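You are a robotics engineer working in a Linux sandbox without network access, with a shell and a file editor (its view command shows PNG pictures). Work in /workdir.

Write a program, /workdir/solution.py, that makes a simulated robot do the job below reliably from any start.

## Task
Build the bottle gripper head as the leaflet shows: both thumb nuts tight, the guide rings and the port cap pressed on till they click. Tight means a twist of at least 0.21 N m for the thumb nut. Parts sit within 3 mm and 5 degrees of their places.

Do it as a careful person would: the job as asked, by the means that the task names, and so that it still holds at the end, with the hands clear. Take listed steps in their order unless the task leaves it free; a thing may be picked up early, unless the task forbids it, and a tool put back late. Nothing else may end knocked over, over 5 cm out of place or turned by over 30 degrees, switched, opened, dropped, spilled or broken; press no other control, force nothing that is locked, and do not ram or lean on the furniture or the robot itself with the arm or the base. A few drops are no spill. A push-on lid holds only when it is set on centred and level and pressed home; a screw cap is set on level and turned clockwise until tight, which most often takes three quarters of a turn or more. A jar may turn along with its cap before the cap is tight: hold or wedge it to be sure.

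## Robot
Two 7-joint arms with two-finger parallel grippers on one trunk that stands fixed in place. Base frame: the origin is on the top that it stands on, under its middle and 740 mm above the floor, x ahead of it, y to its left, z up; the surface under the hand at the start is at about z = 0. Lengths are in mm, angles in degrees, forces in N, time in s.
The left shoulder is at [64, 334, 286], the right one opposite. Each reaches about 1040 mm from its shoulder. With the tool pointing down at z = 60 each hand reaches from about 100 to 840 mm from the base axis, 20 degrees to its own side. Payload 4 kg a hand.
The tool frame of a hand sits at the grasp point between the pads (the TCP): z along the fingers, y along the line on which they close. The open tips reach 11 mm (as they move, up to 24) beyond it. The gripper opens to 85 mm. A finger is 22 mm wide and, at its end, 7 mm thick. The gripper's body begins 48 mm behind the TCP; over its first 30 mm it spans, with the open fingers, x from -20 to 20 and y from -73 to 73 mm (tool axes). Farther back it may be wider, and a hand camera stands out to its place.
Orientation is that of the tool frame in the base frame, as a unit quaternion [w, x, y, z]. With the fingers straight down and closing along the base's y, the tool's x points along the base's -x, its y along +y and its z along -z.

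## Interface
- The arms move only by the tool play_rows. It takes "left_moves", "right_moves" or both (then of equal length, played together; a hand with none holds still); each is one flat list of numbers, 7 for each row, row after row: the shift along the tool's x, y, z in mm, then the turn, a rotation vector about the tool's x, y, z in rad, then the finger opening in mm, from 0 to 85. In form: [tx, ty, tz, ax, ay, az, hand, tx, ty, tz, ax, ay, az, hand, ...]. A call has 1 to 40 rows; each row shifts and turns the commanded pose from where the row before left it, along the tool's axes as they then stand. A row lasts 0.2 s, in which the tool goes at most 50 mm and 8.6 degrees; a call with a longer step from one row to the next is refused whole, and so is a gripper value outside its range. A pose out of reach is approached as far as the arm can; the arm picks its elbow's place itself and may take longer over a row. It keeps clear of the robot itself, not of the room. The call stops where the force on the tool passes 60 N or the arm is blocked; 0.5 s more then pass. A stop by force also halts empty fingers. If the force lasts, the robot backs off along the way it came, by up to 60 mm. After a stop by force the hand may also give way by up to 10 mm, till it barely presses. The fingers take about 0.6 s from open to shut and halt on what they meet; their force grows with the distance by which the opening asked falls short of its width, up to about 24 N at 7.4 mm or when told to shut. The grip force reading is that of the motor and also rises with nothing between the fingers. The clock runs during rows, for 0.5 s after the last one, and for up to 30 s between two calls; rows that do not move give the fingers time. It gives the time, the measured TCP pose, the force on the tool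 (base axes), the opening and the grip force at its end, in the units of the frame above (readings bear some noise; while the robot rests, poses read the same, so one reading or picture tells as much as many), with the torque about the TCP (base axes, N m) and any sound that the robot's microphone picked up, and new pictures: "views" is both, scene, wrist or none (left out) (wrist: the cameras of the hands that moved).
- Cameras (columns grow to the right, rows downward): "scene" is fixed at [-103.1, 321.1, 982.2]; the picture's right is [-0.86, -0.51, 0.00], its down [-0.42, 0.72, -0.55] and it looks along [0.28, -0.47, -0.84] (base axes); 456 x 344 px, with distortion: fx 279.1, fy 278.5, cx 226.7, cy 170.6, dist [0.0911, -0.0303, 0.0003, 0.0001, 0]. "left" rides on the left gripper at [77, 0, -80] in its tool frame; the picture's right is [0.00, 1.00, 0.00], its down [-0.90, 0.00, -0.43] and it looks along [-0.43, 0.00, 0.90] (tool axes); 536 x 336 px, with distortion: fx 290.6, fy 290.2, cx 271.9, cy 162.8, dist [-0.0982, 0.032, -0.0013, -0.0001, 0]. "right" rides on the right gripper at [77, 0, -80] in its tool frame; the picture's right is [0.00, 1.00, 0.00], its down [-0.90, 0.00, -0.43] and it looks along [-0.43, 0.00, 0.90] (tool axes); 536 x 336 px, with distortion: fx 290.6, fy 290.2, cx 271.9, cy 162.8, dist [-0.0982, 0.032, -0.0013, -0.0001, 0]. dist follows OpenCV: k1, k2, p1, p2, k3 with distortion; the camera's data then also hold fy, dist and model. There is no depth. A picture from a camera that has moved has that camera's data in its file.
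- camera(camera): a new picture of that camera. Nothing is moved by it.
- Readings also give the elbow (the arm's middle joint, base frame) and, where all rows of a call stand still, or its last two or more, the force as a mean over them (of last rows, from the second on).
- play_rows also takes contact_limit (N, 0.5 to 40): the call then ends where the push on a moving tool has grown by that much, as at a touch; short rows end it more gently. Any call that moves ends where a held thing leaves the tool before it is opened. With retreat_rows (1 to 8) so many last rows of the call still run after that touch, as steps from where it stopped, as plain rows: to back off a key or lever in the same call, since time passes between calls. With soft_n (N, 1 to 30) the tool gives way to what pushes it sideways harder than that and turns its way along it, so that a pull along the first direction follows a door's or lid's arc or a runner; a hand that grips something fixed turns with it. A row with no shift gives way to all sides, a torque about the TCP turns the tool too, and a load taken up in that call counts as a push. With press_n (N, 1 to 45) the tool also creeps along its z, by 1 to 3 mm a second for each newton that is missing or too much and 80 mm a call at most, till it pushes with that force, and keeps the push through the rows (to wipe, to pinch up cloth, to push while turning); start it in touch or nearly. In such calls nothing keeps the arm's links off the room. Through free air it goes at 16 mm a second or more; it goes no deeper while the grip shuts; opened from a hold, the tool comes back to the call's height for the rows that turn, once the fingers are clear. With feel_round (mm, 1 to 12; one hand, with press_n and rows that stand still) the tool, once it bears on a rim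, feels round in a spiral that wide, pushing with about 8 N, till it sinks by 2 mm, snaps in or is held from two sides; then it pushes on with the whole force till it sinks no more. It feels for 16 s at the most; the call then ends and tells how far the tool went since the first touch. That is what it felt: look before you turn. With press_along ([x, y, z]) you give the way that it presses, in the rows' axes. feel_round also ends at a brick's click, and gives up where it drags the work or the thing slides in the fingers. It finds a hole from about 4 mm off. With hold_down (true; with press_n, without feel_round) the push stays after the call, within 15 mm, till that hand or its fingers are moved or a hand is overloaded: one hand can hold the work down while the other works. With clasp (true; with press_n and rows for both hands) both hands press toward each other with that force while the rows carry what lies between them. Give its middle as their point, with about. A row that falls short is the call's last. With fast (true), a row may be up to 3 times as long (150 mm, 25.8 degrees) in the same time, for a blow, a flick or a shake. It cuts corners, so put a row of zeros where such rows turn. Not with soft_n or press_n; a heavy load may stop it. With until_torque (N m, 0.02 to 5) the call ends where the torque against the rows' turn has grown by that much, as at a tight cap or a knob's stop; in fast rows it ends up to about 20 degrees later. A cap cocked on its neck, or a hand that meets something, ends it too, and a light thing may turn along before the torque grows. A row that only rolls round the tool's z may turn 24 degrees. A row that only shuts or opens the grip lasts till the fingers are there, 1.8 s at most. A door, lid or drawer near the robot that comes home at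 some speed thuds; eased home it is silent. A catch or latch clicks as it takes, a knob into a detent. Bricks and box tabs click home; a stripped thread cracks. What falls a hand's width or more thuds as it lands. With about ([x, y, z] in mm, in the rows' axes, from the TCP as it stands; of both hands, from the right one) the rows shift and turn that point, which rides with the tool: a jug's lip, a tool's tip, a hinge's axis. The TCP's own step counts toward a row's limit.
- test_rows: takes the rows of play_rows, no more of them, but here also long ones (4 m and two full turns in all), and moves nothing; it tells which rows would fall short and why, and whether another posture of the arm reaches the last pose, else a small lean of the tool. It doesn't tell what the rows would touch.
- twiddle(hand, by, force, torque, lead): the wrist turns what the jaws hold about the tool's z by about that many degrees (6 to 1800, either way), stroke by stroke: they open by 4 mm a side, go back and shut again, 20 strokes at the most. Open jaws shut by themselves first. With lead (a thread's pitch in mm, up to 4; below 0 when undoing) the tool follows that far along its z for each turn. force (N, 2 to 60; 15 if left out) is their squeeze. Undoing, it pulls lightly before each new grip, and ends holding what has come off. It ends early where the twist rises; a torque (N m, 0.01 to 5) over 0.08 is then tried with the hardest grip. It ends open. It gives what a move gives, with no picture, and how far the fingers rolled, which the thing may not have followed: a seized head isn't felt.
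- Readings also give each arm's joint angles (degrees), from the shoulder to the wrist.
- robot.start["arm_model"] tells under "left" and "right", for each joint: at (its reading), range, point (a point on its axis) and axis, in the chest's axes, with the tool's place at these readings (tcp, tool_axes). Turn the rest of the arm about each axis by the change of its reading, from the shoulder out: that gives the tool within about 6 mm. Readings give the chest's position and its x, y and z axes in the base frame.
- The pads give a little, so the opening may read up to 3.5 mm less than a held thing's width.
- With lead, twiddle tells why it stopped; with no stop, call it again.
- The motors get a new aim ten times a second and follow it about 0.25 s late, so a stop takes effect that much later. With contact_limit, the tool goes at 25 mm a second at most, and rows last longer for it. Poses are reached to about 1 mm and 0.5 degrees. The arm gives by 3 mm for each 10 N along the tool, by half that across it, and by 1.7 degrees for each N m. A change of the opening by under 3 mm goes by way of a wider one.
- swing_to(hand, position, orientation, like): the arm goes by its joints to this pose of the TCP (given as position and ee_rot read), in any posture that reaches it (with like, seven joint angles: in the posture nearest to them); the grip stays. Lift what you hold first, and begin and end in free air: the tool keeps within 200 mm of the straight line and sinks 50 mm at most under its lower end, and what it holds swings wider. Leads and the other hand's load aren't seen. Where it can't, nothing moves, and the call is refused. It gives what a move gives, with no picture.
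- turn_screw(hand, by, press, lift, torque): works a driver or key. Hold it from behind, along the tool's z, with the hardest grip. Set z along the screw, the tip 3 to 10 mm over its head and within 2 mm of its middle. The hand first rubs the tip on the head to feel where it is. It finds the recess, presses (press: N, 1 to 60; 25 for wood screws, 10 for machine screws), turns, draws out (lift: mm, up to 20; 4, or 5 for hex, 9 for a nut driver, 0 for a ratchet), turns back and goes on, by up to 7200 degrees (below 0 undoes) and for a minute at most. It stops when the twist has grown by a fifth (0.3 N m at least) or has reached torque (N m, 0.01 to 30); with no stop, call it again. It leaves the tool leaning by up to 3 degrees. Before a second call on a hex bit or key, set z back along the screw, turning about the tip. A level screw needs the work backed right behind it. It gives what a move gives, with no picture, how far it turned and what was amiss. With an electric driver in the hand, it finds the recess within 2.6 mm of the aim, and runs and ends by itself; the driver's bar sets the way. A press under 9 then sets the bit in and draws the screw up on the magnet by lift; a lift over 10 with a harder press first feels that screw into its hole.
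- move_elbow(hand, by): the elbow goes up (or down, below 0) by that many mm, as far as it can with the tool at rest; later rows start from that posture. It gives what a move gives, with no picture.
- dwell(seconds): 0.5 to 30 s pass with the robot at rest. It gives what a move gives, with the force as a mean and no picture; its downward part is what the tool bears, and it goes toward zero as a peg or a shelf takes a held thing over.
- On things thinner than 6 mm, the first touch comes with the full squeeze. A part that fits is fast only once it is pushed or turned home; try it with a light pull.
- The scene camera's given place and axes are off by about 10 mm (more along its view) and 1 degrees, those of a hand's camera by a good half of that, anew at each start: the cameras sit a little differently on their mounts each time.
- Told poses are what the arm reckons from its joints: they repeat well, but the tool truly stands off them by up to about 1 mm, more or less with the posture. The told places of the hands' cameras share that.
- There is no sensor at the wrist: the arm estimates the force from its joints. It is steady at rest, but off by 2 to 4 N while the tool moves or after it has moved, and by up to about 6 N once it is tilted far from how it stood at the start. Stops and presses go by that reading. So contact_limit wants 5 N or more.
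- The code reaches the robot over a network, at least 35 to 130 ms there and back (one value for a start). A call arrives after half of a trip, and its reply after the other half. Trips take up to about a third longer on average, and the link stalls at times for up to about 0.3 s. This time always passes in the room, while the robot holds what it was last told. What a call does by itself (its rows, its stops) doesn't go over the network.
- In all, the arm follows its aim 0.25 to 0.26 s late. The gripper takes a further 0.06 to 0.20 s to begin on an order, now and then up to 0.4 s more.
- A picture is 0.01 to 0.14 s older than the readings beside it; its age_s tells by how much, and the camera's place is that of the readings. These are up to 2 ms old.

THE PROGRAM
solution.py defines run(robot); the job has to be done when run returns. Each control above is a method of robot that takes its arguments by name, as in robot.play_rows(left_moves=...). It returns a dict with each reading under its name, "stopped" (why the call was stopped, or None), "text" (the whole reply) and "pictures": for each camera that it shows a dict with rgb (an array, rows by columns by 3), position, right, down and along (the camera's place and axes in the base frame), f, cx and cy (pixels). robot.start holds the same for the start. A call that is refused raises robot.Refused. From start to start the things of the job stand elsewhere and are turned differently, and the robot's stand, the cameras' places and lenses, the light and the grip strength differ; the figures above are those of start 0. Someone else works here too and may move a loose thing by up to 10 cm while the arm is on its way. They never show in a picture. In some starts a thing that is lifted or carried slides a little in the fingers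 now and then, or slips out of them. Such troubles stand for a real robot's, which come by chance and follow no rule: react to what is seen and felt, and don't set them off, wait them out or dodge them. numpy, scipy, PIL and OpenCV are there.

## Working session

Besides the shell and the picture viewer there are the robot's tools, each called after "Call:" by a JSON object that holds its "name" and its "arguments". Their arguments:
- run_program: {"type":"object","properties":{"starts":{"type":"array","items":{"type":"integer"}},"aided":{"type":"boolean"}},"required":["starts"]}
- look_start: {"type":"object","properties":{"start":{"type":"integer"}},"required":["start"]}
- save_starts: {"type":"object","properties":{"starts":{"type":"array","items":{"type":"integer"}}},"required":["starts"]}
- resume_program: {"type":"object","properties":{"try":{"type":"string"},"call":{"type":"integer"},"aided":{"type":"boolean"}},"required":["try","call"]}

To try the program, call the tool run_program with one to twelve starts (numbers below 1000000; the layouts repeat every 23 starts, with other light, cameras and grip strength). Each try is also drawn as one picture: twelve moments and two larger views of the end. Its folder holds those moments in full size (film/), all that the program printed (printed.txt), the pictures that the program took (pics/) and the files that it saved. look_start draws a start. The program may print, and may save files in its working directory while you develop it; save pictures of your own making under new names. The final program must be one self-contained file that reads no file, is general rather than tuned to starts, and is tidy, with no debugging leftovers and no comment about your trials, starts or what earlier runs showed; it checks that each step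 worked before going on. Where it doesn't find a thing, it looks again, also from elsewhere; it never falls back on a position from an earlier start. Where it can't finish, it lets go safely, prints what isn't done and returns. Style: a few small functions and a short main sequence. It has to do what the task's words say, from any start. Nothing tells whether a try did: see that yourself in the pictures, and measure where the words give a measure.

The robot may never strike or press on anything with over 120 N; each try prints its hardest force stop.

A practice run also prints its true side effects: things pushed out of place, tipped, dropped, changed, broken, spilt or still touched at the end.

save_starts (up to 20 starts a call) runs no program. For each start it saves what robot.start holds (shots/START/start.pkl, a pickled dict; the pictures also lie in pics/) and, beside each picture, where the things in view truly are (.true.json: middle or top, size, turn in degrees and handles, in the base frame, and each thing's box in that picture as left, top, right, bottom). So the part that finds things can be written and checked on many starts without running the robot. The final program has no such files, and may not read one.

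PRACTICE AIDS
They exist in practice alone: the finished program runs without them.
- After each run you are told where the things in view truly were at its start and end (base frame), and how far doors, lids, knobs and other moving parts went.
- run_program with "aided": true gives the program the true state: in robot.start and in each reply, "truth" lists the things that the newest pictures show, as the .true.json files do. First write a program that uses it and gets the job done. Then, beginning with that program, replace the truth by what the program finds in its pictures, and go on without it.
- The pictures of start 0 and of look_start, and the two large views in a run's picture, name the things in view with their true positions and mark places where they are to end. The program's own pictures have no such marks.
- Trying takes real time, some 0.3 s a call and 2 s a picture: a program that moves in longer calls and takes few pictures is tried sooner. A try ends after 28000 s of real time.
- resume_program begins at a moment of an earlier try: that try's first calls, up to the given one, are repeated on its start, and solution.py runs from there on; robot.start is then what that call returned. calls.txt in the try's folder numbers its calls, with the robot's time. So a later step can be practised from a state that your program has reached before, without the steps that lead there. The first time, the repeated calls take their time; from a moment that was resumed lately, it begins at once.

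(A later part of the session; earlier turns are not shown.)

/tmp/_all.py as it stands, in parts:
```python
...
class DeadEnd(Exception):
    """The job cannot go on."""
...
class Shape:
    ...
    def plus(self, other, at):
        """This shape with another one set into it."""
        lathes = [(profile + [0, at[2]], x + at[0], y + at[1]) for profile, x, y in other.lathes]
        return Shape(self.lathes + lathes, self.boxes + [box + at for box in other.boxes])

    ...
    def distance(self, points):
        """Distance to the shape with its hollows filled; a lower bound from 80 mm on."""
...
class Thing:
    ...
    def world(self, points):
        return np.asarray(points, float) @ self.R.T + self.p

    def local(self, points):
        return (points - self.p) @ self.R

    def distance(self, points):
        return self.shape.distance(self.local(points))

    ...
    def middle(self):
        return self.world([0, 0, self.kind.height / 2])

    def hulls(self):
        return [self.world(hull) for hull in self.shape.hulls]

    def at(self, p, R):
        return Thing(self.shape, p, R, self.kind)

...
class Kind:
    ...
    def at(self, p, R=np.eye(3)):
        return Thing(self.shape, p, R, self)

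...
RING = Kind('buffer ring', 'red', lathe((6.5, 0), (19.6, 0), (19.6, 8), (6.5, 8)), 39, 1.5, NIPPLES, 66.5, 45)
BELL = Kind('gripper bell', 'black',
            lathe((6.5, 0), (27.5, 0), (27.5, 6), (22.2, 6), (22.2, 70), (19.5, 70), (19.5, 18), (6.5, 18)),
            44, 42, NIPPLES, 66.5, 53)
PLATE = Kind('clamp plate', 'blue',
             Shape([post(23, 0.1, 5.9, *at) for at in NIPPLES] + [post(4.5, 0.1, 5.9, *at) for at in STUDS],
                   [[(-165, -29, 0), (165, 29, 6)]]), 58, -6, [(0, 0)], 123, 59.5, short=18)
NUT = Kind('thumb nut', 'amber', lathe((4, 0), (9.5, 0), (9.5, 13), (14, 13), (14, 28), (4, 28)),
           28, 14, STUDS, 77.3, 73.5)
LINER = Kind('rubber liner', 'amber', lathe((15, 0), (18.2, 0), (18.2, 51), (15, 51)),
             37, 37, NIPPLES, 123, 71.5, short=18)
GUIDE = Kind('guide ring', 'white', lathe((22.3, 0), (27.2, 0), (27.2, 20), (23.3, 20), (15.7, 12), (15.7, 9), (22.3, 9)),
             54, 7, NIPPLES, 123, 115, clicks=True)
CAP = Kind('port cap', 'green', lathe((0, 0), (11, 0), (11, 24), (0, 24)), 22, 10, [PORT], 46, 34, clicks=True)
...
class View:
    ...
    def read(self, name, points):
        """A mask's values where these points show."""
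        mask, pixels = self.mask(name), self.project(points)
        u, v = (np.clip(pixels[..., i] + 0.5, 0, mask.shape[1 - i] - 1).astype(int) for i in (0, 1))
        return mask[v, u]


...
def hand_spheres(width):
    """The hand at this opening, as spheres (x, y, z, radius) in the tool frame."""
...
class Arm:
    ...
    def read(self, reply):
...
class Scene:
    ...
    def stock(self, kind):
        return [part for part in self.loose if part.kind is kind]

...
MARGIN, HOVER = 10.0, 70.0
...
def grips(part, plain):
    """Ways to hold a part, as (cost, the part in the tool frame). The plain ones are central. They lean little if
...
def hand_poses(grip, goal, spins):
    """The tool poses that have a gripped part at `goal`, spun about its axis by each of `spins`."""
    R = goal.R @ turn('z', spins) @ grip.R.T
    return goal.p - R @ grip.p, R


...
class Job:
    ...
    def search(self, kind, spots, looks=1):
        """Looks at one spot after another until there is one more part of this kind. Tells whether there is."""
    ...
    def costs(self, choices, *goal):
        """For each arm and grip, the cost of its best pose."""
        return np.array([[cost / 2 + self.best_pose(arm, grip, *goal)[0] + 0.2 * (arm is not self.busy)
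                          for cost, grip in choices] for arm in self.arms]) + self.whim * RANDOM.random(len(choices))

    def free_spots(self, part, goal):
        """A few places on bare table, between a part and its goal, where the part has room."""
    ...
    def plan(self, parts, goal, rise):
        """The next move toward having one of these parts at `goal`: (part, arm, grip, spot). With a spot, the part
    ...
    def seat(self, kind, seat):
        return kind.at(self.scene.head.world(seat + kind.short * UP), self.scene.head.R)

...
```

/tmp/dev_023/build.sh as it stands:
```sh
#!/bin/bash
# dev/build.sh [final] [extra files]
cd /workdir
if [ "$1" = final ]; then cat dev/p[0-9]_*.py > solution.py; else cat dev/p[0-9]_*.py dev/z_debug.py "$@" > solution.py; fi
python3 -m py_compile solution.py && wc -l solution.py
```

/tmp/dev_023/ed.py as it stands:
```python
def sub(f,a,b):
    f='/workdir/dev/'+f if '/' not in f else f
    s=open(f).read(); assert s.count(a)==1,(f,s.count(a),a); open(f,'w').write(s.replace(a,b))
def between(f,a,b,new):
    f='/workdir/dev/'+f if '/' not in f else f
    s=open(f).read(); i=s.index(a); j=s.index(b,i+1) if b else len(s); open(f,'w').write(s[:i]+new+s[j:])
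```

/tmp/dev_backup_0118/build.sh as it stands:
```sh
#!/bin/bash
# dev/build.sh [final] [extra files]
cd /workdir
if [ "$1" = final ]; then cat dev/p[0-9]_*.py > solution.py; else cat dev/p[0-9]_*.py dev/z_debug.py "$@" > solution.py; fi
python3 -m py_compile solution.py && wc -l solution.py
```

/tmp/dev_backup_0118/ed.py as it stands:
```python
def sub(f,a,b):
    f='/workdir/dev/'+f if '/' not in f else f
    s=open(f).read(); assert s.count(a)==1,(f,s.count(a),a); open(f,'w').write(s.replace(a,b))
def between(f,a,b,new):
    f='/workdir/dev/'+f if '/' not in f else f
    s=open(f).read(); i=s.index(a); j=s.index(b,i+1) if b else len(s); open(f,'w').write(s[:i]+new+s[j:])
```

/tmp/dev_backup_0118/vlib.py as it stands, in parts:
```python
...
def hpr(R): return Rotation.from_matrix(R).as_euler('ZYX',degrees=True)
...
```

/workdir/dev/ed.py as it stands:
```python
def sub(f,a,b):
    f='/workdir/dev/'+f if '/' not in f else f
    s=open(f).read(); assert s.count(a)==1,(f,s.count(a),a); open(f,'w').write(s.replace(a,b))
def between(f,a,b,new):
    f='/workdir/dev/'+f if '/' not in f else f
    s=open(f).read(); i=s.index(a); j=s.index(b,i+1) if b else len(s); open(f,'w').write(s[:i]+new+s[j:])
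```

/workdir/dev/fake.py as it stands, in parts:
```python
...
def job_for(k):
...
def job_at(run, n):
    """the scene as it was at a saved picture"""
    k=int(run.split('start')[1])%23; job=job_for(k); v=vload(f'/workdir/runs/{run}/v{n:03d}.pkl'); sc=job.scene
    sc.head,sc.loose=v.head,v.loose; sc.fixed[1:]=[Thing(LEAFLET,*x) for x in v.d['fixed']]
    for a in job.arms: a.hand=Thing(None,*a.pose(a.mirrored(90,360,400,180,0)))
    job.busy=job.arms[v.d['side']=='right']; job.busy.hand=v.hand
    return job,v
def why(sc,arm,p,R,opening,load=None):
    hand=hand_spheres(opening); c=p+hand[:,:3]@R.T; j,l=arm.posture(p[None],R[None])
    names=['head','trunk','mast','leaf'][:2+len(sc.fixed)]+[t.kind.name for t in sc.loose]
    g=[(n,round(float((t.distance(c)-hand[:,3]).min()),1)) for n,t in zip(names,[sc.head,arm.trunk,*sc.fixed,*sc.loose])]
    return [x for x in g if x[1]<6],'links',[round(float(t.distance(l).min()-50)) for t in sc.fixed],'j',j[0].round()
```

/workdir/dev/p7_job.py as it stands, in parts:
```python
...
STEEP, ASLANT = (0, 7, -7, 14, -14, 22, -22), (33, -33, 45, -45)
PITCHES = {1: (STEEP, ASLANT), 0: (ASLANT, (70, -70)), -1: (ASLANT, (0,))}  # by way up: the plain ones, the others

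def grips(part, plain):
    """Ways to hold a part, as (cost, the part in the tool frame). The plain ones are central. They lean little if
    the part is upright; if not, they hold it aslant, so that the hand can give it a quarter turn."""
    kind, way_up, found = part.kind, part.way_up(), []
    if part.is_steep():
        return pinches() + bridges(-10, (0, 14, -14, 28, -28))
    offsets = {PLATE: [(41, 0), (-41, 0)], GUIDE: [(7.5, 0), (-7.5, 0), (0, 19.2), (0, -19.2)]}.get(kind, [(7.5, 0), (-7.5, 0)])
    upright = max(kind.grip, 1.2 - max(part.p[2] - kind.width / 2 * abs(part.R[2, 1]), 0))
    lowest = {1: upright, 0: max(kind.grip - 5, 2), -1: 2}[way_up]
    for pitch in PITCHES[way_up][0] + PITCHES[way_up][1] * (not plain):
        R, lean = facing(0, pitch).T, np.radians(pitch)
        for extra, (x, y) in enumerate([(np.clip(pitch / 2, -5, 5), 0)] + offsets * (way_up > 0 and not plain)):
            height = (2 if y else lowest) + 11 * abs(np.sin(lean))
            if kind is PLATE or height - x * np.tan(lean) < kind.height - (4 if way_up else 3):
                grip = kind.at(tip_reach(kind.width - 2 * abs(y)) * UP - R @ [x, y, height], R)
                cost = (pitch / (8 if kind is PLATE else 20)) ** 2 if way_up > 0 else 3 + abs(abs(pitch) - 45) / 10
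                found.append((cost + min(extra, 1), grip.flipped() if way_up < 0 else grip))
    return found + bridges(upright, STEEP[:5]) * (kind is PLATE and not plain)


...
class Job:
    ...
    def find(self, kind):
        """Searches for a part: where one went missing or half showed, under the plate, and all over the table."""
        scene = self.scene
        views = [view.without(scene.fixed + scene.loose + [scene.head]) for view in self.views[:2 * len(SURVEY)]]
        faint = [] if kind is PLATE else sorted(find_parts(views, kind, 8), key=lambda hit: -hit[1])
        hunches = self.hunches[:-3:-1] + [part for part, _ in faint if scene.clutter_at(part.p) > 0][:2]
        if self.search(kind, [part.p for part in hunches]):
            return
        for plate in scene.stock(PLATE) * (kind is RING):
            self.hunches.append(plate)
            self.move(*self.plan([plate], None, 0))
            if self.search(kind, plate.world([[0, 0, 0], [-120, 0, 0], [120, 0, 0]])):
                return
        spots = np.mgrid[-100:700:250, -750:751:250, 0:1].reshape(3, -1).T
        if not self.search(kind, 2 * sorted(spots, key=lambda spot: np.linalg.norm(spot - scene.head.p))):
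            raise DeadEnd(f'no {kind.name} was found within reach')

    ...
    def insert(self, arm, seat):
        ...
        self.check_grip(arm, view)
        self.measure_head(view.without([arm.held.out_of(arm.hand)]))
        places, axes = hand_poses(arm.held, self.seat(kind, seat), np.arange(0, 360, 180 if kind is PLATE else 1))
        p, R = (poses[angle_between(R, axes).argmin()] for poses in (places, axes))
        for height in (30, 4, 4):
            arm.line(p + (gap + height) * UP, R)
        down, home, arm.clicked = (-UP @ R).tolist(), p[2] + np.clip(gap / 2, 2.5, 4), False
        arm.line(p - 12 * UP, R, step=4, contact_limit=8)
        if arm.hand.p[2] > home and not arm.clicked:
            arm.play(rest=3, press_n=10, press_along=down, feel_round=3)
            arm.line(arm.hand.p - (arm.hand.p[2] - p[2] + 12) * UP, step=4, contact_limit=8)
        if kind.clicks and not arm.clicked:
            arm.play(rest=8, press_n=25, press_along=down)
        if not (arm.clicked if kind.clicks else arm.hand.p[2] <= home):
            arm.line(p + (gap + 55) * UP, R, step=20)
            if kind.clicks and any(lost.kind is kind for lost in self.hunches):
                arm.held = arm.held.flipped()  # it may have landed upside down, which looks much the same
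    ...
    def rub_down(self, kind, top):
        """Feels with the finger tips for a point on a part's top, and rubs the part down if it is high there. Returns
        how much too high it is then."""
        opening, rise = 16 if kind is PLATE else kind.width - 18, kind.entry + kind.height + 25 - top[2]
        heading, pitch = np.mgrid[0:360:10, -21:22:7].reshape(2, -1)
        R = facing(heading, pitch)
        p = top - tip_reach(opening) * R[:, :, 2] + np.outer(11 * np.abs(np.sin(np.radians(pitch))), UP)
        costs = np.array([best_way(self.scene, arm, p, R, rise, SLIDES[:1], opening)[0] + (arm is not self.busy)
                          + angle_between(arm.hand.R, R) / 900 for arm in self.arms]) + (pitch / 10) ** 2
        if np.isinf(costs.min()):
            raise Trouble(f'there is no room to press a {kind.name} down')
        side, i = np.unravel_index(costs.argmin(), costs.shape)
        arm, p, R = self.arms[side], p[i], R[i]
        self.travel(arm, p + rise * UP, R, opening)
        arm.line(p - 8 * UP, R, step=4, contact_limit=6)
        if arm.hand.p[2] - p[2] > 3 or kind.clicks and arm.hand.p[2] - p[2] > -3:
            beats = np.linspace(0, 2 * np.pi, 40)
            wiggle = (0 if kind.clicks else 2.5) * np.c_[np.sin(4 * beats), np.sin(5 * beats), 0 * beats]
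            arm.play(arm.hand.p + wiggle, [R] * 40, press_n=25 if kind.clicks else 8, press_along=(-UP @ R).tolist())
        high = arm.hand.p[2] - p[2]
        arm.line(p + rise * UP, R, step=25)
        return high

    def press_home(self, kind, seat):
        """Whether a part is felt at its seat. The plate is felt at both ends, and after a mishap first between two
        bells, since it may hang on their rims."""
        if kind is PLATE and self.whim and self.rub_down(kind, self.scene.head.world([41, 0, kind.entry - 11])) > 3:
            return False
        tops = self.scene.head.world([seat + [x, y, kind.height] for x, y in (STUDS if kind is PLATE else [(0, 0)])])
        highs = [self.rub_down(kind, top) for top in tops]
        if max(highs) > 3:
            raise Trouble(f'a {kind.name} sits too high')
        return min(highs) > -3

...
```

View /workdir/runs/047_start132/film.png

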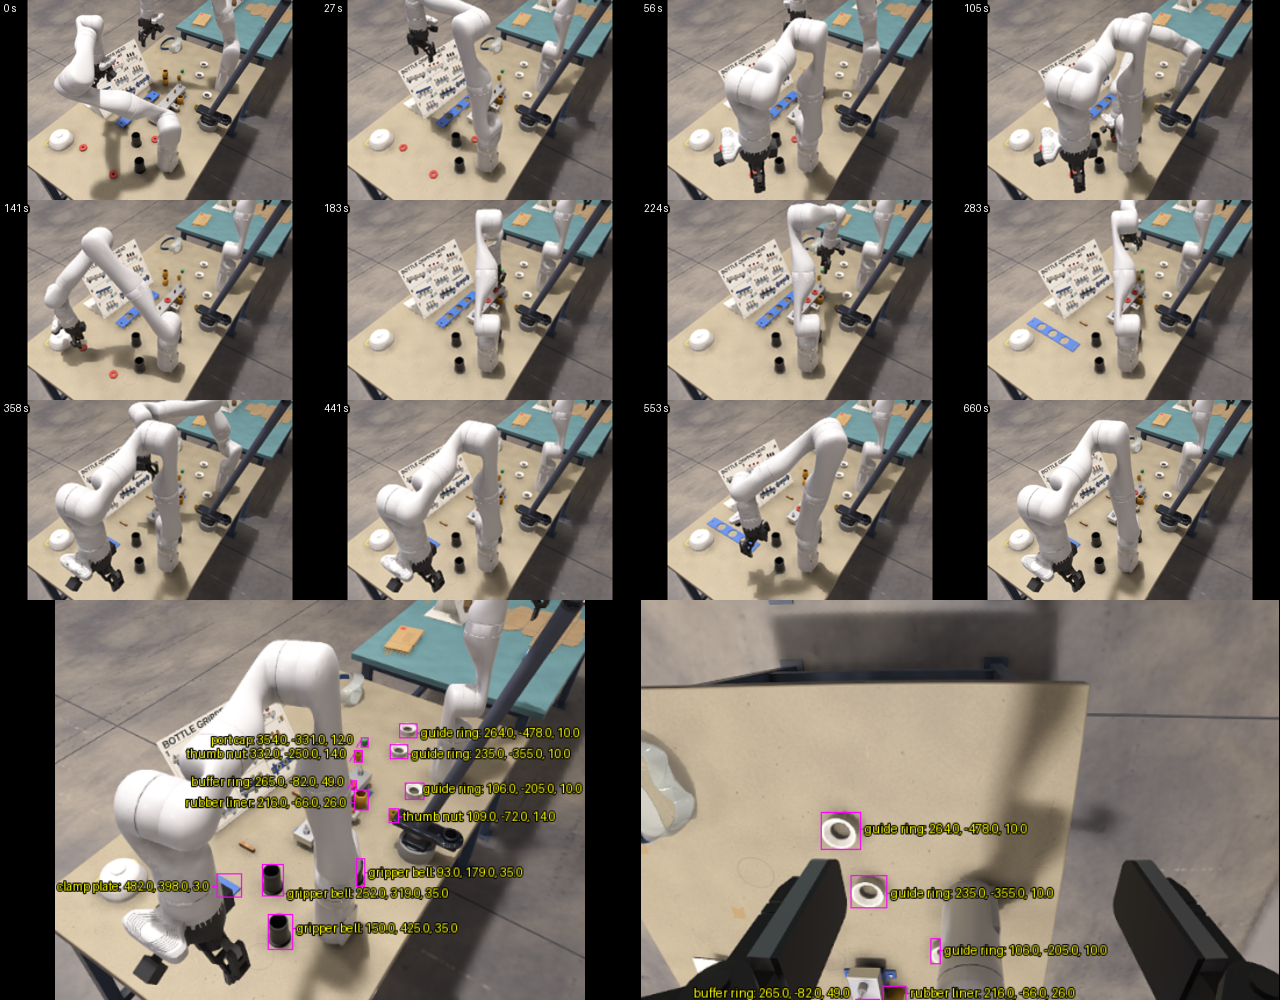

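View /workdir/runs/047_start127/film.png

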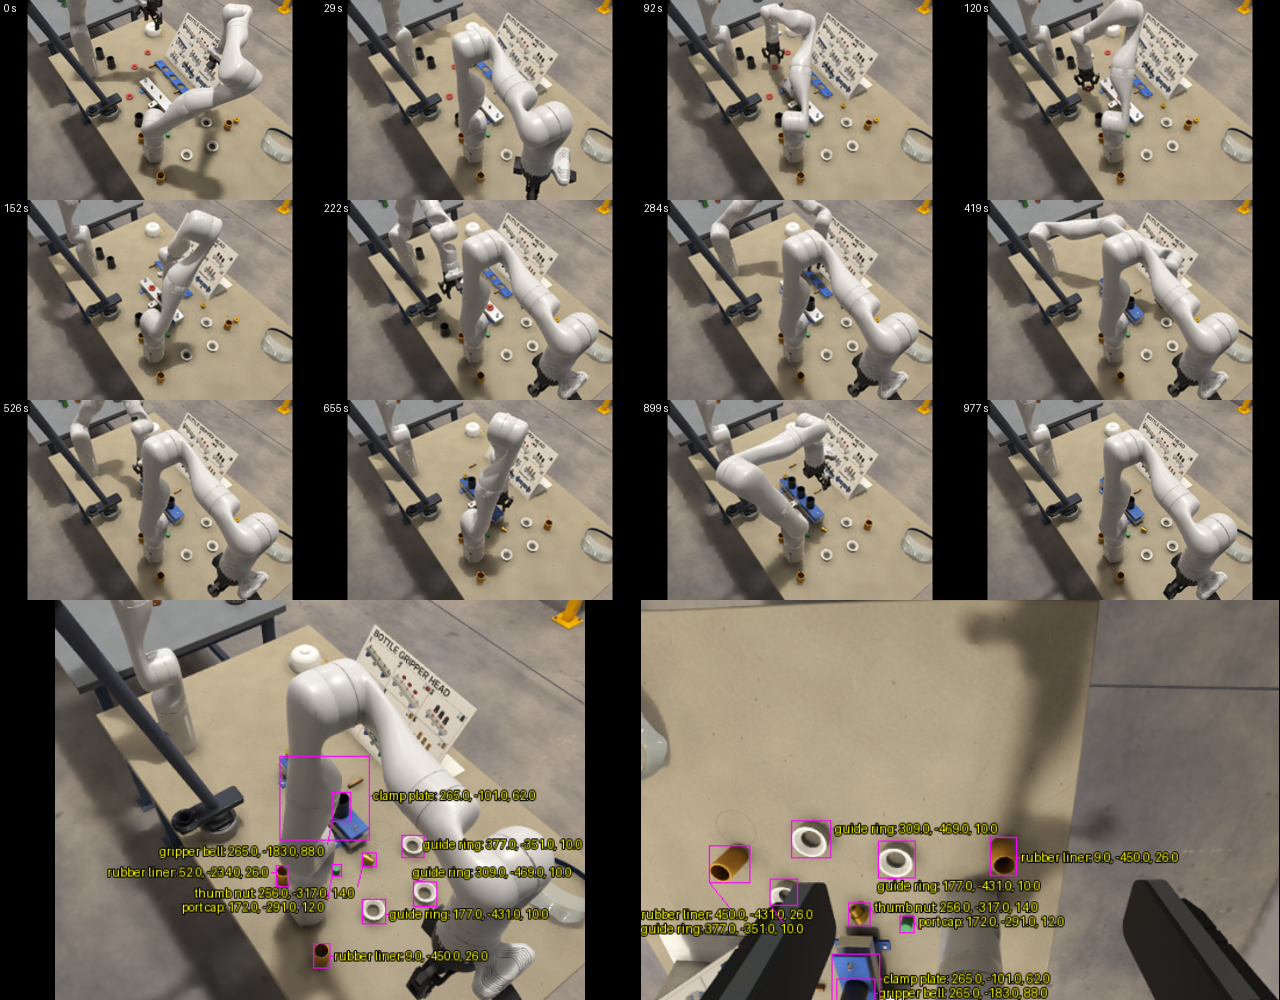

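```bash
cd /workdir; cat dev/fake.py; grep -h -A12 "RUB_DOWN" runs/0{38,39,47}_*/log.txt | grep -E "RUB_DOWN|rub_down ->" | awk '/RUB_DOWN/{k=$3" "$4} /rub_down ->/{print k,$4}' | sort -k1,2 -k3,3n | awk '{a[$1" "$2]=a[$1" "$2]" "$3} END{for(k in a) print k,a[k]}' | cut -c1-900
```

```text
"""kinematic stand-in robot for planner tests"""
class FakeRobot:
    class Refused(Exception): pass
    def __init__(s):
        s.start={'left_position':[456.6,-54.3,378.1],'left_ee_rot':[0,0,1,0],'left_grip_width':85.,'left_joint angles':[0]*7,'right_joint angles':[0]*7,'left_ft_torque':[0,0,0],'right_ft_torque':[0,0,0],'right_position':[435.1,-643.8,310.9],'right_ee_rot':[0,0,1,0],'right_grip_width':85.}
def job_for(k):
    import os
    job=Job(FakeRobot()); f=f'/tmp/scene{k}.pkl'
    cams=stored(k); job.views=sum(survey_views(k,cams),[])
    for a,c in zip(job.arms,cams): a.camera=c
    if os.path.exists(f):
        d=pickle.load(open(f,'rb')); sc=job.scene
        sc.head=Thing(MANIFOLD,*d['head']); sc.fixed+=[Thing(LEAFLET,*x) for x in d['leaf']]; sc.loose=[KINDS[n].at(p,R) for n,p,R in d['loose']]; sc.clutter=d['clutter']
    else:
        job.take_in(np.vstack([c.pts for c in cams])); sc=job.scene
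        pickle.dump(dict(head=(sc.head.p,sc.head.R),leaf=[(t.p,t.R) for t in sc.fixed[1:]],loose=[(t.kind.name,t.p,t.R) for t in sc.loose],clutter=sc.clutter),open(f,'wb'))
    L,R=job.arms; L.hand=Thing(None,*L.pose(L.mirrored(*SURVEY[-1]))); R.hand=Thing(None,*R.pose(R.mirrored(*SURVEY[0]))); job.busy=R
    return job
def job_at(run, n):
    """the scene as it was at a saved picture"""
    k=int(run.split('start')[1])%23; job=job_for(k); v=vload(f'/workdir/runs/{run}/v{n:03d}.pkl'); sc=job.scene
    sc.head,sc.loose=v.head,v.loose; sc.fixed[1:]=[Thing(LEAFLET,*x) for x in v.d['fixed']]
    for a in job.arms: a.hand=Thing(None,*a.pose(a.mirrored(90,360,400,180,0)))
    job.busy=job.arms[v.d['side']=='right']; job.busy.hand=v.hand
    return job,v
def why(sc,arm,p,R,opening,load=None):
    hand=hand_spheres(opening); c=p+hand[:,:3]@R.T; j,l=arm.posture(p[None],R[None])
    names=['head','trunk','mast','leaf'][:2+len(sc.fixed)]+[t.kind.name for t in sc.loose]
    g=[(n,round(float((t.distance(c)-hand[:,3]).min()),1)) for n,t in zip(names,[sc.head,arm.trunk,*sc.fixed,*sc.loose])]
    return [x for x in g if x[1]<6],'links',[round(float(t.distance(l).min()-50)) for t in sc.fixed],'j',j[0].round()
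(buffer ring,  -3.33
(clamp plate,  -9.73 -8.18 -8.18 -7.88 -7.23 -7.13 -6.53 -1.93 -1.53 -1.48 -1.43 -1.43 -1.38 -1.33 -1.33 -1.33 -1.33 -1.23 -1.23 -1.18 -1.18 -1.13 -1.13 -1.13 -1.13 -1.13 -1.08 -1.08 -1.08 -1.08 -1.08 -1.08 -1.03 -1.03 -1.03 -1.03 -1.03 -1.03 -1.03 -1.03 -1.03 -0.93 -0.93 -0.93 -0.93 -0.93 -0.88 -0.88 -0.88 -0.88 -0.88 -0.83 -0.83 -0.78 -0.78 -0.73 -0.73 -0.73 -0.68 -0.68 -0.63 -0.63 -0.63 -0.63 -0.63 -0.58 -0.58 -0.53 -0.53 -0.48 -0.33 -0.33 0.02
```

```bash
cd /workdir; cat > /tmp/t40.py <<'E'
import re,glob,numpy as np,collections
out=collections.defaultdict(list)
for f in sorted(glob.glob('runs/03[3-9]_*/log.txt')+glob.glob('runs/047_*/log.txt')):
    L=open(f).read().split('\n'); kind=None
    for i,l in enumerate(L):
        m=re.search(r'MOUNT \((.*?),',l)
        if m: kind=m.group(1)
        if ' INSERT ' in l:
            rows=[];mh=None
            for k in L[i+1:i+30]:
                if 'SHOWS' in k or 'RUB_DOWN' in k or 'TROUBLE' in k: break
                if 'measure_head' in k: mh=re.search(r'moved \[(.*?)\].*share (.*)',k).groups(); rows=[]
                elif '#' in k and 'play_' in k: rows.append(k)
            if mh is None or len(rows)<4: continue
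            pos=lambda k:np.array(list(map(float,re.search(r'\[\s*([-\d. ]+)\]',k).group(1).split())))
            j=[n for n,k in enumerate(rows) if "'contact_limit': 8" in k]
            if not j: continue
            j=j[0]
            d=pos(rows[j])-pos(rows[j-1]); feel=any('feel_round' in k for k in rows)
            ok=[k for k in L[i:i+60] if 'shows ->' in k][:1]
            out[kind].append((round(d[2],1),feel,'True' in str(ok),f.split('/')[1],np.array(list(map(float,mh[0].split())))[:2],float(mh[1])))
for k,v in out.items():
    mv=np.array([x[4] for x in v])
    print(k,len(v),'feel',sum(x[1] for x in v),'notshown',sum(not x[2] for x in v),'head move sd',mv.std(0).round(2),'mean',mv.mean(0).round(2),'max',abs(mv).max(0))
    z=np.array([x[0] for x in v]); print('   dz pct',np.percentile(z,[0,5,25,50,75,95,100]))
    if k in('thumb nut','buffer ring'): print('   ',[(x[0],x[1],x[2],x[3],x[4].tolist()) for x in sorted(v,key=lambda x:-x[0])[:12]])
E
python3 /tmp/t40.py
```

```text
buffer ring 214 feel 33 notshown 0 head move sd [0.71 0.61] mean [ 0.06 -0.06] max [2.8 2.1]
   dz pct [-27.8 -26.8 -26.1 -25.7 -25.2  -3.6  -0.5]
    [(np.float64(-0.5), True, True, '034_start63', [0.6, 0.5]), (np.float64(-2.1), True, True, '034_start61', [-0.7, -0.0]), (np.float64(-2.5), True, True, '038_start98', [-0.0, 0.7]), (np.float64(-2.8), True, True, '038_start92', [-0.2, 0.3]), (np.float64(-3.2), True, True, '033_start56', [0.7, 0.6]), (np.float64(-3.3), True, True, '039_start111', [-1.7, -1.9]), (np.float64(-3.3), True, True, '047_start133', [-1.5, -0.4]), (np.float64(-3.4), True, True, '038_start81', [-0.3, 0.6]), (np.float64(-3.5), True, True, '038_start84', [0.5, 0.4]), (np.float64(-3.6), True, True, '034_start68', [-0.1, -1.5]), (np.float64(-3.6), True, True, '039_start104',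 [0.1, 0.2]), (np.float64(-3.6), True, True, '039_start106', [0.2, 0.1])]
gripper bell 207 feel 3 notshown 1 head move sd [0.55 0.45] mean [ 0.01 -0.09] max [2.1 1.4]
   dz pct [-19.8  -18.6  -18.   -17.6  -17.1  -16.43  -1.6 ]
clamp plate 61 feel 1 notshown 3 head move sd [0.45 0.58] mean [0.09 0.18] max [1.3 1.5]
   dz pct [-63.4 -62.9 -62.4 -60.4 -58.5 -53.6  -3.9]
thumb nut 122 feel 11 notshown 1 head move sd [0.78 0.59] mean [0.02 0.05] max [2.4 1.6]
   dz pct [-9.9   -9.395 -8.7   -8.3   -7.825 -5.2   -2.   ]
    [(np.float64(-2.0), True, True, '033_start55', [0.1, 0.3]), (np.float64(-2.2), True, True, '047_start128', [0.4, 1.2]), (np.float64(-4.3), True, True, '033_start53', [-0.1, -0.7]), (np.float64(-4.6), True, True, '039_start104', [0.8, 1.0]), (np.float64(-5.0), True, True, '038_start89', [-0.0, 0.1]), (np.float64(-5.1), True, True, '047_start134', [-1.6, 0.4]), (np.float64(-5.2), True, True, '034_start69', [-0.5, -0.8]), (np.float64(-5.2), False, True, '038_start87', [0.5, 1.1]), (np.float64(-5.2), True, True, '039_start110', [-0.4, 0.2]), (np.float64(-5.6), False, True, '034_start61', [-0.4, 0.0]), (np.float64(-5.6), True, True, '034_start62', [0.2, -1.6]), (np.float64(-5.7), True, True, '034_start63', [0.8, -0.2])]
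rubber liner 180 feel 1 notshown 0 head move sd [0.59 0.54] mean [-0.07 -0.02] max [2.4 2.7]
   dz pct [-44.8 -43.  -42.2 -41.7 -41.2 -40.3  -4.3]
guide ring 180 feel 0 notshown 0 head move sd [0.58 0.45] mean [ 0.07 -0.02] max [2.5 1.7]
   dz pct [-13.2 -12.7 -12.3 -12.  -11.6 -11.   -9.9]
port cap 59 feel 2 notshown 0 head move sd [0.69 0.71] mean [-0.16 -0.16] max [1.7 1.6]
   dz pct [-16.   -15.72 -14.9  -14.4  -13.7  -12.64  -1.2 ]
```

```bash
cd /workdir; cat >> /tmp/t40.py <<'E'
print([(float(x[0]),int(x[1])) for x in sorted(out['thumb nut'],key=lambda x:-x[0])[:34]])
E
python3 /tmp/t40.py | tail -1; for r in 047_start128 047_start134 034_start62 034_start63; do awk '/MOUNT \(thumb/{n=1} /MOUNT \(rubber/{n=0} n' runs/$r/log.txt | grep -B2 -A2 feel_round | cut -c1-330; done; cat > /tmp/t41.py <<'E'
import warnings; warnings.filterwarnings('ignore')
exec(open('dev/vlib.py').read()); exec(open('dev/fake.py').read())
job,v=job_at('047_start127',64); sc=job.scene
for t in sc.loose: print(t.kind.name,t.p,t.middle(),t.R[:,2])
part=sc.stock(NUT)[0]
ch=grips(part,False)
print(job.costs(ch,part,HOVER,part,True))
print([s.p for s in job.free_spots(part,job.seat(NUT,NUT.seats[1]))])
try: print(job.plan([part],job.seat(NUT,NUT.seats[1]),59))
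except Trouble as e: print(e)
for c,g in ch:
    p,R=hand_poses(g,part,NUT.spins); i=np.argmin(R[:,2,2])
    print(hpr(g.R),p[i],[why(sc,a,p[i],R[i],38) for a in job.arms], (p[i]+hand_spheres(38)[:,:3]@R[i].T)[:,2].min())
E
python3 /tmp/t41.py
```

```text
[(-2.0, 1), (-2.2, 1), (-4.3, 1), (-4.6, 1), (-5.0, 1), (-5.1, 1), (-5.2, 1), (-5.2, 0), (-5.2, 1), (-5.6, 0), (-5.6, 1), (-5.7, 1), (-5.7, 1), (-5.8, 0), (-6.0, 0), (-6.1, 0), (-6.1, 0), (-6.2, 0), (-6.9, 0), (-6.9, 0), (-7.5, 0), (-7.5, 0), (-7.5, 0), (-7.6, 0), (-7.6, 0), (-7.6, 0), (-7.7, 0), (-7.7, 0), (-7.8, 0), (-7.8, 0), (-7.8, 0), (-7.9, 0), (-7.9, 0), (-7.9, 0)]
 591.2    #260 l play_ 1  [268.2 -63.  121.4] [99.9 22.2 -0.2] w 27.2 F [-0.8  0.3 -0.3] Tz 0.01 j 57 46 -16 f33  
 592.5    #261 l play_ 5 {'contact_limit': 8} [268.3 -63.  119.2] [99.9 22.  -0.2] w 27.2 F [ 0.  -0.2  0.4] Tz 0.05 j 57 46 -16 f34 STOP 
 600.7    #262 l play_ 3 {'press_n': 10, 'feel_round': 3} [267.4 -62.1 115.3] [100.1  21.5  -0.8] w 27.2 F [-1.   0.   2.9] Tz -0.03 j 57 46 -16 f34 STOP the left tool went since the first touch: [-0.8, 1.5, -3.8] | stopped in row 3 (left hand): it sank and bears again, or is held from two sides; the commanded pose is now the me
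 601.9    #263 l play_ 4 {'contact_limit': 8} [267.4 -62.2 115.3] [100.   21.6  -0.7] w 27.2 F [-1.1  0.4  2.5] Tz -0.13 j 57 46 -16 f34 STOP 
 603.3    #264 l play_ 3  [267.4 -62.1 115.3] [100.   21.6  -0.7] w 37.6 F [-1.6  0.4  1.9] Tz -0.12 j 57 46 -16 f0  
 350.9    #185 l play_ 1  [266.8 350.2 121.7] [-140.1   14.2    0.2] w 27.6 F [-0.8 -0.2 -1.3] Tz 0.08 j -18 16 -3 f39  
 352.2    #186 l play_ 6 {'contact_limit': 8} [266.7 349.7 116.6] [-140.1   14.2    0.2] w 27.6 F [-0.8  0.4  0.1] Tz 0.18 j -18 16 -3 f39 STOP 
 360.3    #187 l play_ 3 {'press_n': 10, 'feel_round': 3} [265.3 347.  112.8] [-139.6   13.9   -0.5] w 27.2 F [-0.7  0.4 -0.8] Tz 0.05 j -16 17 -3 f38 STOP the left tool went since the first touch: [-1.1, -2.5, -3.7] | stopped in row 3 (left hand): it sank and bears again, or is held from two sides; the commanded pose is now the
 361.4    #188 l play_ 3 {'contact_limit': 8} [265.3 347.  112.8] [-139.7   14.    -0.4] w 27.2 F [-0.9 -0.4 -0.6] Tz -0.02 j -16 17 -3 f39 STOP 
 362.7    #189 l play_ 3  [265.3 347.  112.7] [-139.7   14.    -0.4] w 37.6 F [-1.3 -0.6 -0.8] Tz 0.03 j -16 17 -3 f0  
 734.3    #315 r play_ 1  [ 264.  -447.8  121.5] [120.    7.3  -0.3] w 27.9 F [ 0.2 -0.1 -2.1] Tz 0.01 j3 -34 f38  
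 735.6    #316 r play_ 6 {'contact_limit': 8} [ 263.9 -448.1  115.9] [120.    7.3  -0.3] w 27.9 F [ 1.3 -0.3 -2.5] Tz 0.01 j3 -33 f39 STOP 
 743.2    #317 r play_ 3 {'press_n': 10, 'feel_round': 3} [ 263.6 -446.   112.9] [120.    5.9  -0.2] w 27.5 F [ 1.2  0.9 -0.9] Tz -0.05 j3 -32 f38 STOP the right tool went since the first touch: [-0.2, 0.4, -0.2] | stopped in row 3 (right hand): it sank and bears again, or is held from two sides; the commanded pose is now the me
 744.3    #318 r play_ 3 {'contact_limit': 8} [ 263.6 -446.   112.9] [120.    5.9  -0.2] w 27.5 F [ 0.6  0.3 -1.4] Tz -0.05 j3 -32 f38 STOP 
 745.9    #319 r play_ 3  [ 263.6 -446.   112.8] [120.1   5.8  -0.1] w 38.1 F [ 0.3 -0.3 -1.8] Tz -0.07 j3 -32 f0  
 465.5    #224 l play_ 1  [265.  146.9 121.8] [79.8  6.7 -0.2] w 27.9 F [-1.3  0.1 -1.8] Tz -0.09 j3 0 f33  
 466.8    #225 l play_ 6 {'contact_limit': 8} [264.7 146.6 116.1] [79.8  6.7 -0.1] w 27.9 F [-0.8  1.6  1.5] Tz 0.1 j3 0 f33 STOP 
 475.0    #226 l play_ 3 {'press_n': 10, 'feel_round': 3} [265.1 147.9 112.8] [80.2  6.9 -0.7] w 27.9 F [-1.5  0.   1.7] Tz -0.02 j3 0 f33 STOP the left tool went since the first touch: [0.5, 1.5, -3.5] | stopped in row 3 (left hand): it sank and bears again, or is held from two sides; the commanded pose is now the measured one
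 476.1    #227 l play_ 3 {'contact_limit': 8} [265.1 147.9 112.7] [80.2  6.9 -0.7] w 27.9 F [-1.5  0.   1.6] Tz 0.04 j3 0 f33 STOP 
 477.6    #228 l play_ 3  [265.2 147.9 112.7] [80.2  6.9 -0.7] w 38.1 F [-1.6  0.3  1.4] Tz 0.03 j3 0 f0  
rubber liner [  53.07 -234.21    0.  ] [  53.07 -234.21   25.5 ] [0. 0. 1.]
thumb nut [ 261.33 -330.52   14.  ] [ 256.03 -317.56   14.  ] [-0.38  0.93  0.  ]
guide ring [ 308.51 -470.53    0.  ] [ 308.51 -470.53   10.  ] [0. 0. 1.]
guide ring [ 376.74 -351.95    0.  ] [ 376.74 -351.95   10.  ] [0. 0. 1.]
rubber liner [  14.85 -446.12    0.  ] [  14.85 -446.12   25.5 ] [0. 0. 1.]
port cap [ 172.72 -291.47    0.  ] [ 172.72 -291.47   12.  ] [0. 0. 1.]
rubber liner [ 448.34 -430.88    0.  ] [ 448.34 -430.88   25.5 ] [0. 0. 1.]
guide ring [ 177.57 -431.54    0.  ] [ 177.57 -431.54   10.  ] [0. 0. 1.]
[[inf inf inf inf inf inf]
 [inf inf inf inf inf inf]]
[array([ 400., -240.,    0.]), array([ 200., -360.,    0.]), array([ 160., -200.,    0.]), array([ 480., -320.,    0.]), array([ 320., -320.,    0.])]
a thumb nut cannot be gripped where it is
[180. -33. 180.] [ 247.9  -297.72   22.28] [([('head', -23.7), ('thumb nut', 4.6), ('port cap', 5.4)], 'links', [116, 295], 'j', array([ 77.,  59.,   0., 114., -10., -50.,   1.])), ([('head', -23.7), ('thumb nut', 4.6), ('port cap', 5.4)], 'links', [37, 273], 'j', array([ 72.,  60.,   0., 134.,  48.,  47., 167.]))] 5.181285796690322
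[180.  33. 180.] [ 247.9  -297.72   22.28] [([('head', -23.7), ('thumb nut', 4.6), ('port cap', 5.4)], 'links', [116, 295], 'j', array([  77.,   59.,    0.,  114.,  -10.,  -50., -179.])), ([('head', -23.7), ('thumb nut', 4.6), ('port cap', 5.4)], 'links', [37, 273], 'j', array([ 72.,  60.,   0., 134.,  48.,  47., -13.]))] 5.181285796690318
[180. -45. 180.] [ 248.44 -299.03   26.24] [([('head', -15.7), ('thumb nut', 4.6)], 'links', [30, 283], 'j', array([ 76.,  53.,   0., 108., -14., -26.,   6.])), ([('head', -15.7), ('thumb nut', 4.6)], 'links', [51, 251], 'j', array([ 66.,  51.,   0., 142.,  58.,  37., 164.]))] 6.905216199920407
[180.  45. 180.] [ 248.44 -299.03   26.24] [([('head', -15.7), ('thumb nut', 4.6)], 'links', [30, 283], 'j', array([  76.,   53.,    0.,  108.,  -14.,  -26., -174.])), ([('head', -15.7), ('thumb nut', 4.6)], 'links', [51, 251], 'j', array([ 66.,  51.,   0., 142.,  58.,  37., -16.]))] 6.905216199920403
[180. -70. 180.] [ 250.85 -304.9    31.91] [([('head', -3.8), ('thumb nut', 5.0)], 'links', [36, 245], 'j', array([ 74.,  52.,   0.,  82.,   5.,  26., -11.])), ([('head', -3.8), ('thumb nut', 5.0)], 'links', [100, 205], 'j', array([ 39.,  34.,   0., 153., -86., -19., -23.]))] 10.69873082246922
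[180.  70. 180.] [ 250.85 -304.9    31.91] [([('head', -3.8), ('thumb nut', 5.0)], 'links', [36, 245], 'j', array([ 74.,  52.,   0.,  82.,   5.,  26., 169.])), ([('head', -3.8), ('thumb nut', 5.0)], 'links', [100, 205], 'j', array([ 39.,  34.,   0., 153., -86., -19., 157.]))] 10.698730822469216
```

```bash
cd /workdir; cat > /tmp/e47.py <<'E'
exec(open('dev/ed.py').read())
f='p7_job.py'
sub(f,"0: (ASLANT, (70, -70)),","0: (ASLANT, (70, -70, 90, -90, 110, -110)),")
sub(f,"            if kind is PLATE or height - x * np.tan(lean)","            if kind is PLATE or abs(pitch) > 60 or height - x * np.tan(lean)")
sub(f,"        if arm.hand.p[2] > home and not arm.clicked:","        if arm.hand.p[2] > home - 1.5 and not arm.clicked:")
sub(f,"kind.clicks and arm.hand.p[2] - p[2] > -3:","kind.clicks and arm.hand.p[2] - p[2] > -5:")
sub(f,"        return min(highs) > -3","        return min(highs) > -5")
sub(f,"            raise DeadEnd(f'no {kind.name} was found within reach')","            raise (DeadEnd if self.whim > 1 else Trouble)(f'no {kind.name} was found within reach')")
E
python3 /tmp/e47.py; python3 /tmp/t41.py 2>&1 | sed -n 9,16p | cut -c1-400; ls runs/047_start133/pics | tail -3; ls runs/042_start116/pics | tail -3
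cat > /tmp/t42.py <<'E'
import sys,glob,cv2,numpy as np
ims=[]
for r in sys.argv[1:]:
    f=sorted(glob.glob(f'runs/{r}/pics/*.png'))[-1]; im=cv2.imread(f); im=cv2.resize(im,(430,270)); cv2.putText(im,r,(5,18),0,.6,(0,255,255),2); ims.append(im)
while len(ims)%3: ims.append(0*ims[0])
cv2.imwrite('view/a.png',np.vstack([np.hstack(ims[i:i+3]) for i in range(0,len(ims),3)]))
E
python3 /tmp/t42.py 047_start1{28,33,34,35,36} 042_start116 042_start124
```

```text
[[  inf   inf   inf   inf   inf   inf  4.19 12.45   inf   inf]
 [  inf   inf   inf   inf   inf   inf  4.37  6.38  4.91  6.2 ]]
[array([ 400., -240.,    0.]), array([ 200., -360.,    0.]), array([ 160., -200.,    0.]), array([ 480., -320.,    0.]), array([ 320., -320.,    0.])]
(<__main__.Thing object at 0x7fc33d587bd0>, <__main__.Arm object at 0x7fc33d9c6fd0>, <__main__.Thing object at 0x7fc33d584d00>, <__main__.Thing object at 0x7fc33d5871c0>)
[180. -33. 180.] [ 247.9  -297.72   22.28] [([('head', -23.7), ('thumb nut', 4.6), ('port cap', 5.4)], 'links', [116, 295], 'j', array([ 77.,  59.,   0., 114., -10., -50.,   1.])), ([('head', -23.7), ('thumb nut', 4.6), ('port cap', 5.4)], 'links', [37, 273], 'j', array([ 72.,  60.,   0., 134.,  48.,  47., 167.]))] 5.181285796690322
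[180.  33. 180.] [ 247.9  -297.72   22.28] [([('head', -23.7), ('thumb nut', 4.6), ('port cap', 5.4)], 'links', [116, 295], 'j', array([  77.,   59.,    0.,  114.,  -10.,  -50., -179.])), ([('head', -23.7), ('thumb nut', 4.6), ('port cap', 5.4)], 'links', [37, 273], 'j', array([ 72.,  60.,   0., 134.,  48.,  47., -13.]))] 5.181285796690318
[180. -45. 180.] [ 248.44 -299.03   26.24] [([('head', -15.7), ('thumb nut', 4.6)], 'links', [30, 283], 'j', array([ 76.,  53.,   0., 108., -14., -26.,   6.])), ([('head', -15.7), ('thumb nut', 4.6)], 'links', [51, 251], 'j', array([ 66.,  51.,   0., 142.,  58.,  37., 164.]))] 6.905216199920407
[180.  45. 180.] [ 248.44 -299.03   26.24] [([('head', -15.7), ('thumb nut', 4.6)], 'links', [30, 283], 'j', array([  76.,   53.,    0.,  108.,  -14.,  -26., -174.])), ([('head', -15.7), ('thumb nut', 4.6)], 'links', [51, 251], 'j', array([ 66.,  51.,   0., 142.,  58.,  37., -16.]))] 6.905216199920403
536_right.png
539_right.json
539_right.png
538_right.png
545_right.json
545_right.png
```

View /workdir/view/a.png

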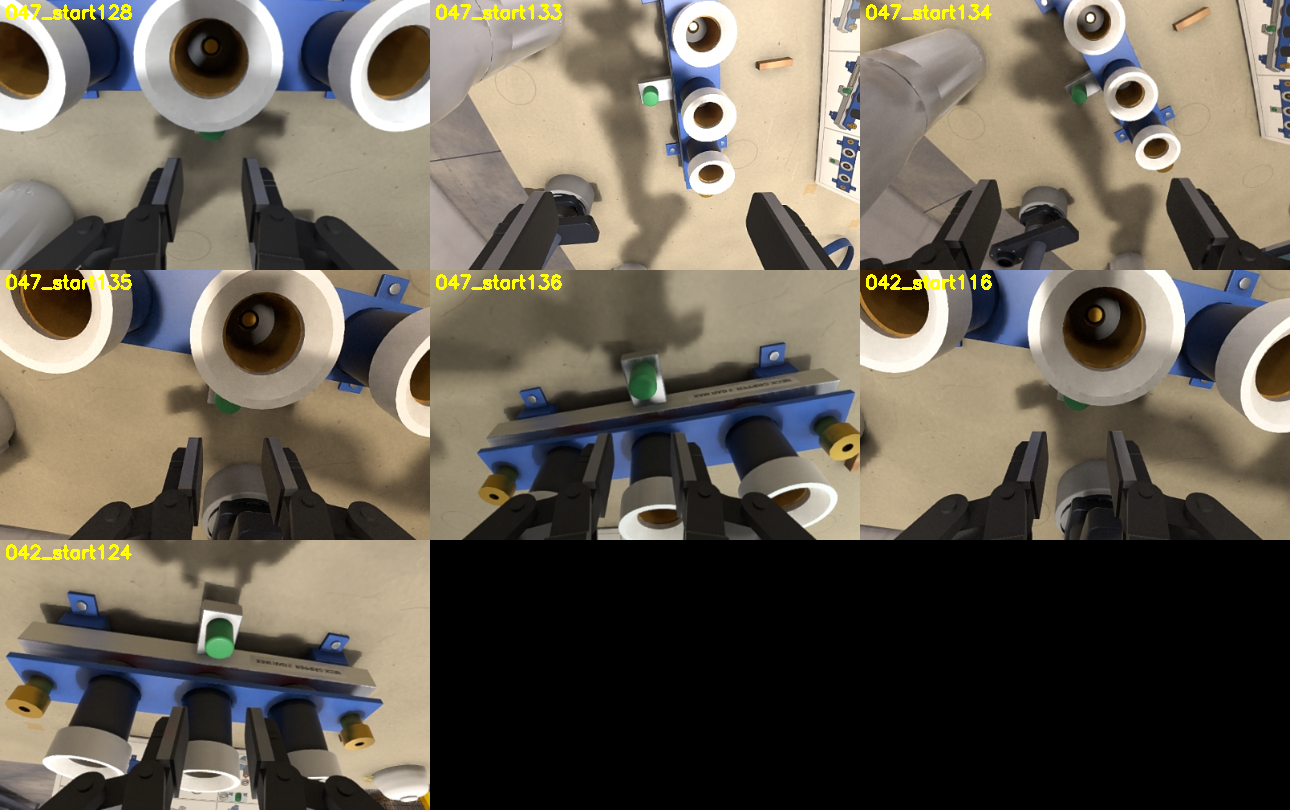

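```bash
cd /workdir; cat > /tmp/t43.py <<'E'
import warnings; warnings.filterwarnings('ignore')
exec(open('dev/vlib.py').read()); exec(open('dev/fake.py').read())
rng=np.random.default_rng(1); res=[]
for k in (0,3,5,11,14,17,20,22):
    job=job_for(k); sc=job.scene; all_loose=list(sc.loose)
    for kind in (RING,BELL,PLATE,NUT,LINER,GUIDE,CAP):
        for n,seat in enumerate(kind.seats):
            if n==len(kind.seats)-1 and kind is not PLATE:
                for trial in range(16):
                    lying=trial%2 and kind is not RING
                    while True:
                        p=sc.head.world([rng.uniform(-260,260),rng.uniform(-160,130),0])
                        part=kind.lying(p,rng.uniform(0,360)) if lying else kind.at(p)
                        pts=np.vstack(part.hulls())
                        gaps=[t.distance(pts).min() for t in [sc.head,job.arms[0].trunk,*sc.fixed,*sc.loose]]
                        if 0<min(gaps) and gaps[0]<60: break
                    sc.loose.append(part)
                    c=job.costs(grips(part,False),part,HOVER,part,True).min()
                    sc.loose.remove(part)
                    res.append((k,kind.name,bool(lying),gaps[0],min(gaps[1:]),c,sc.head.local(part.middle()),sc.head.R.T@part.R[:,2]))
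            sc.head.shape=sc.head.shape.plus(kind.shape,seat)
            s=sc.stock(kind)
            if s: sc.loose.remove(s[0])
    pickle.dump(res,open('/tmp/t43.pkl','wb'))
print('done')
E
nohup python3 /tmp/t43.py > /tmp/t43.out 2>&1 &
dev/build.sh
```

```text
1517 solution.py
```

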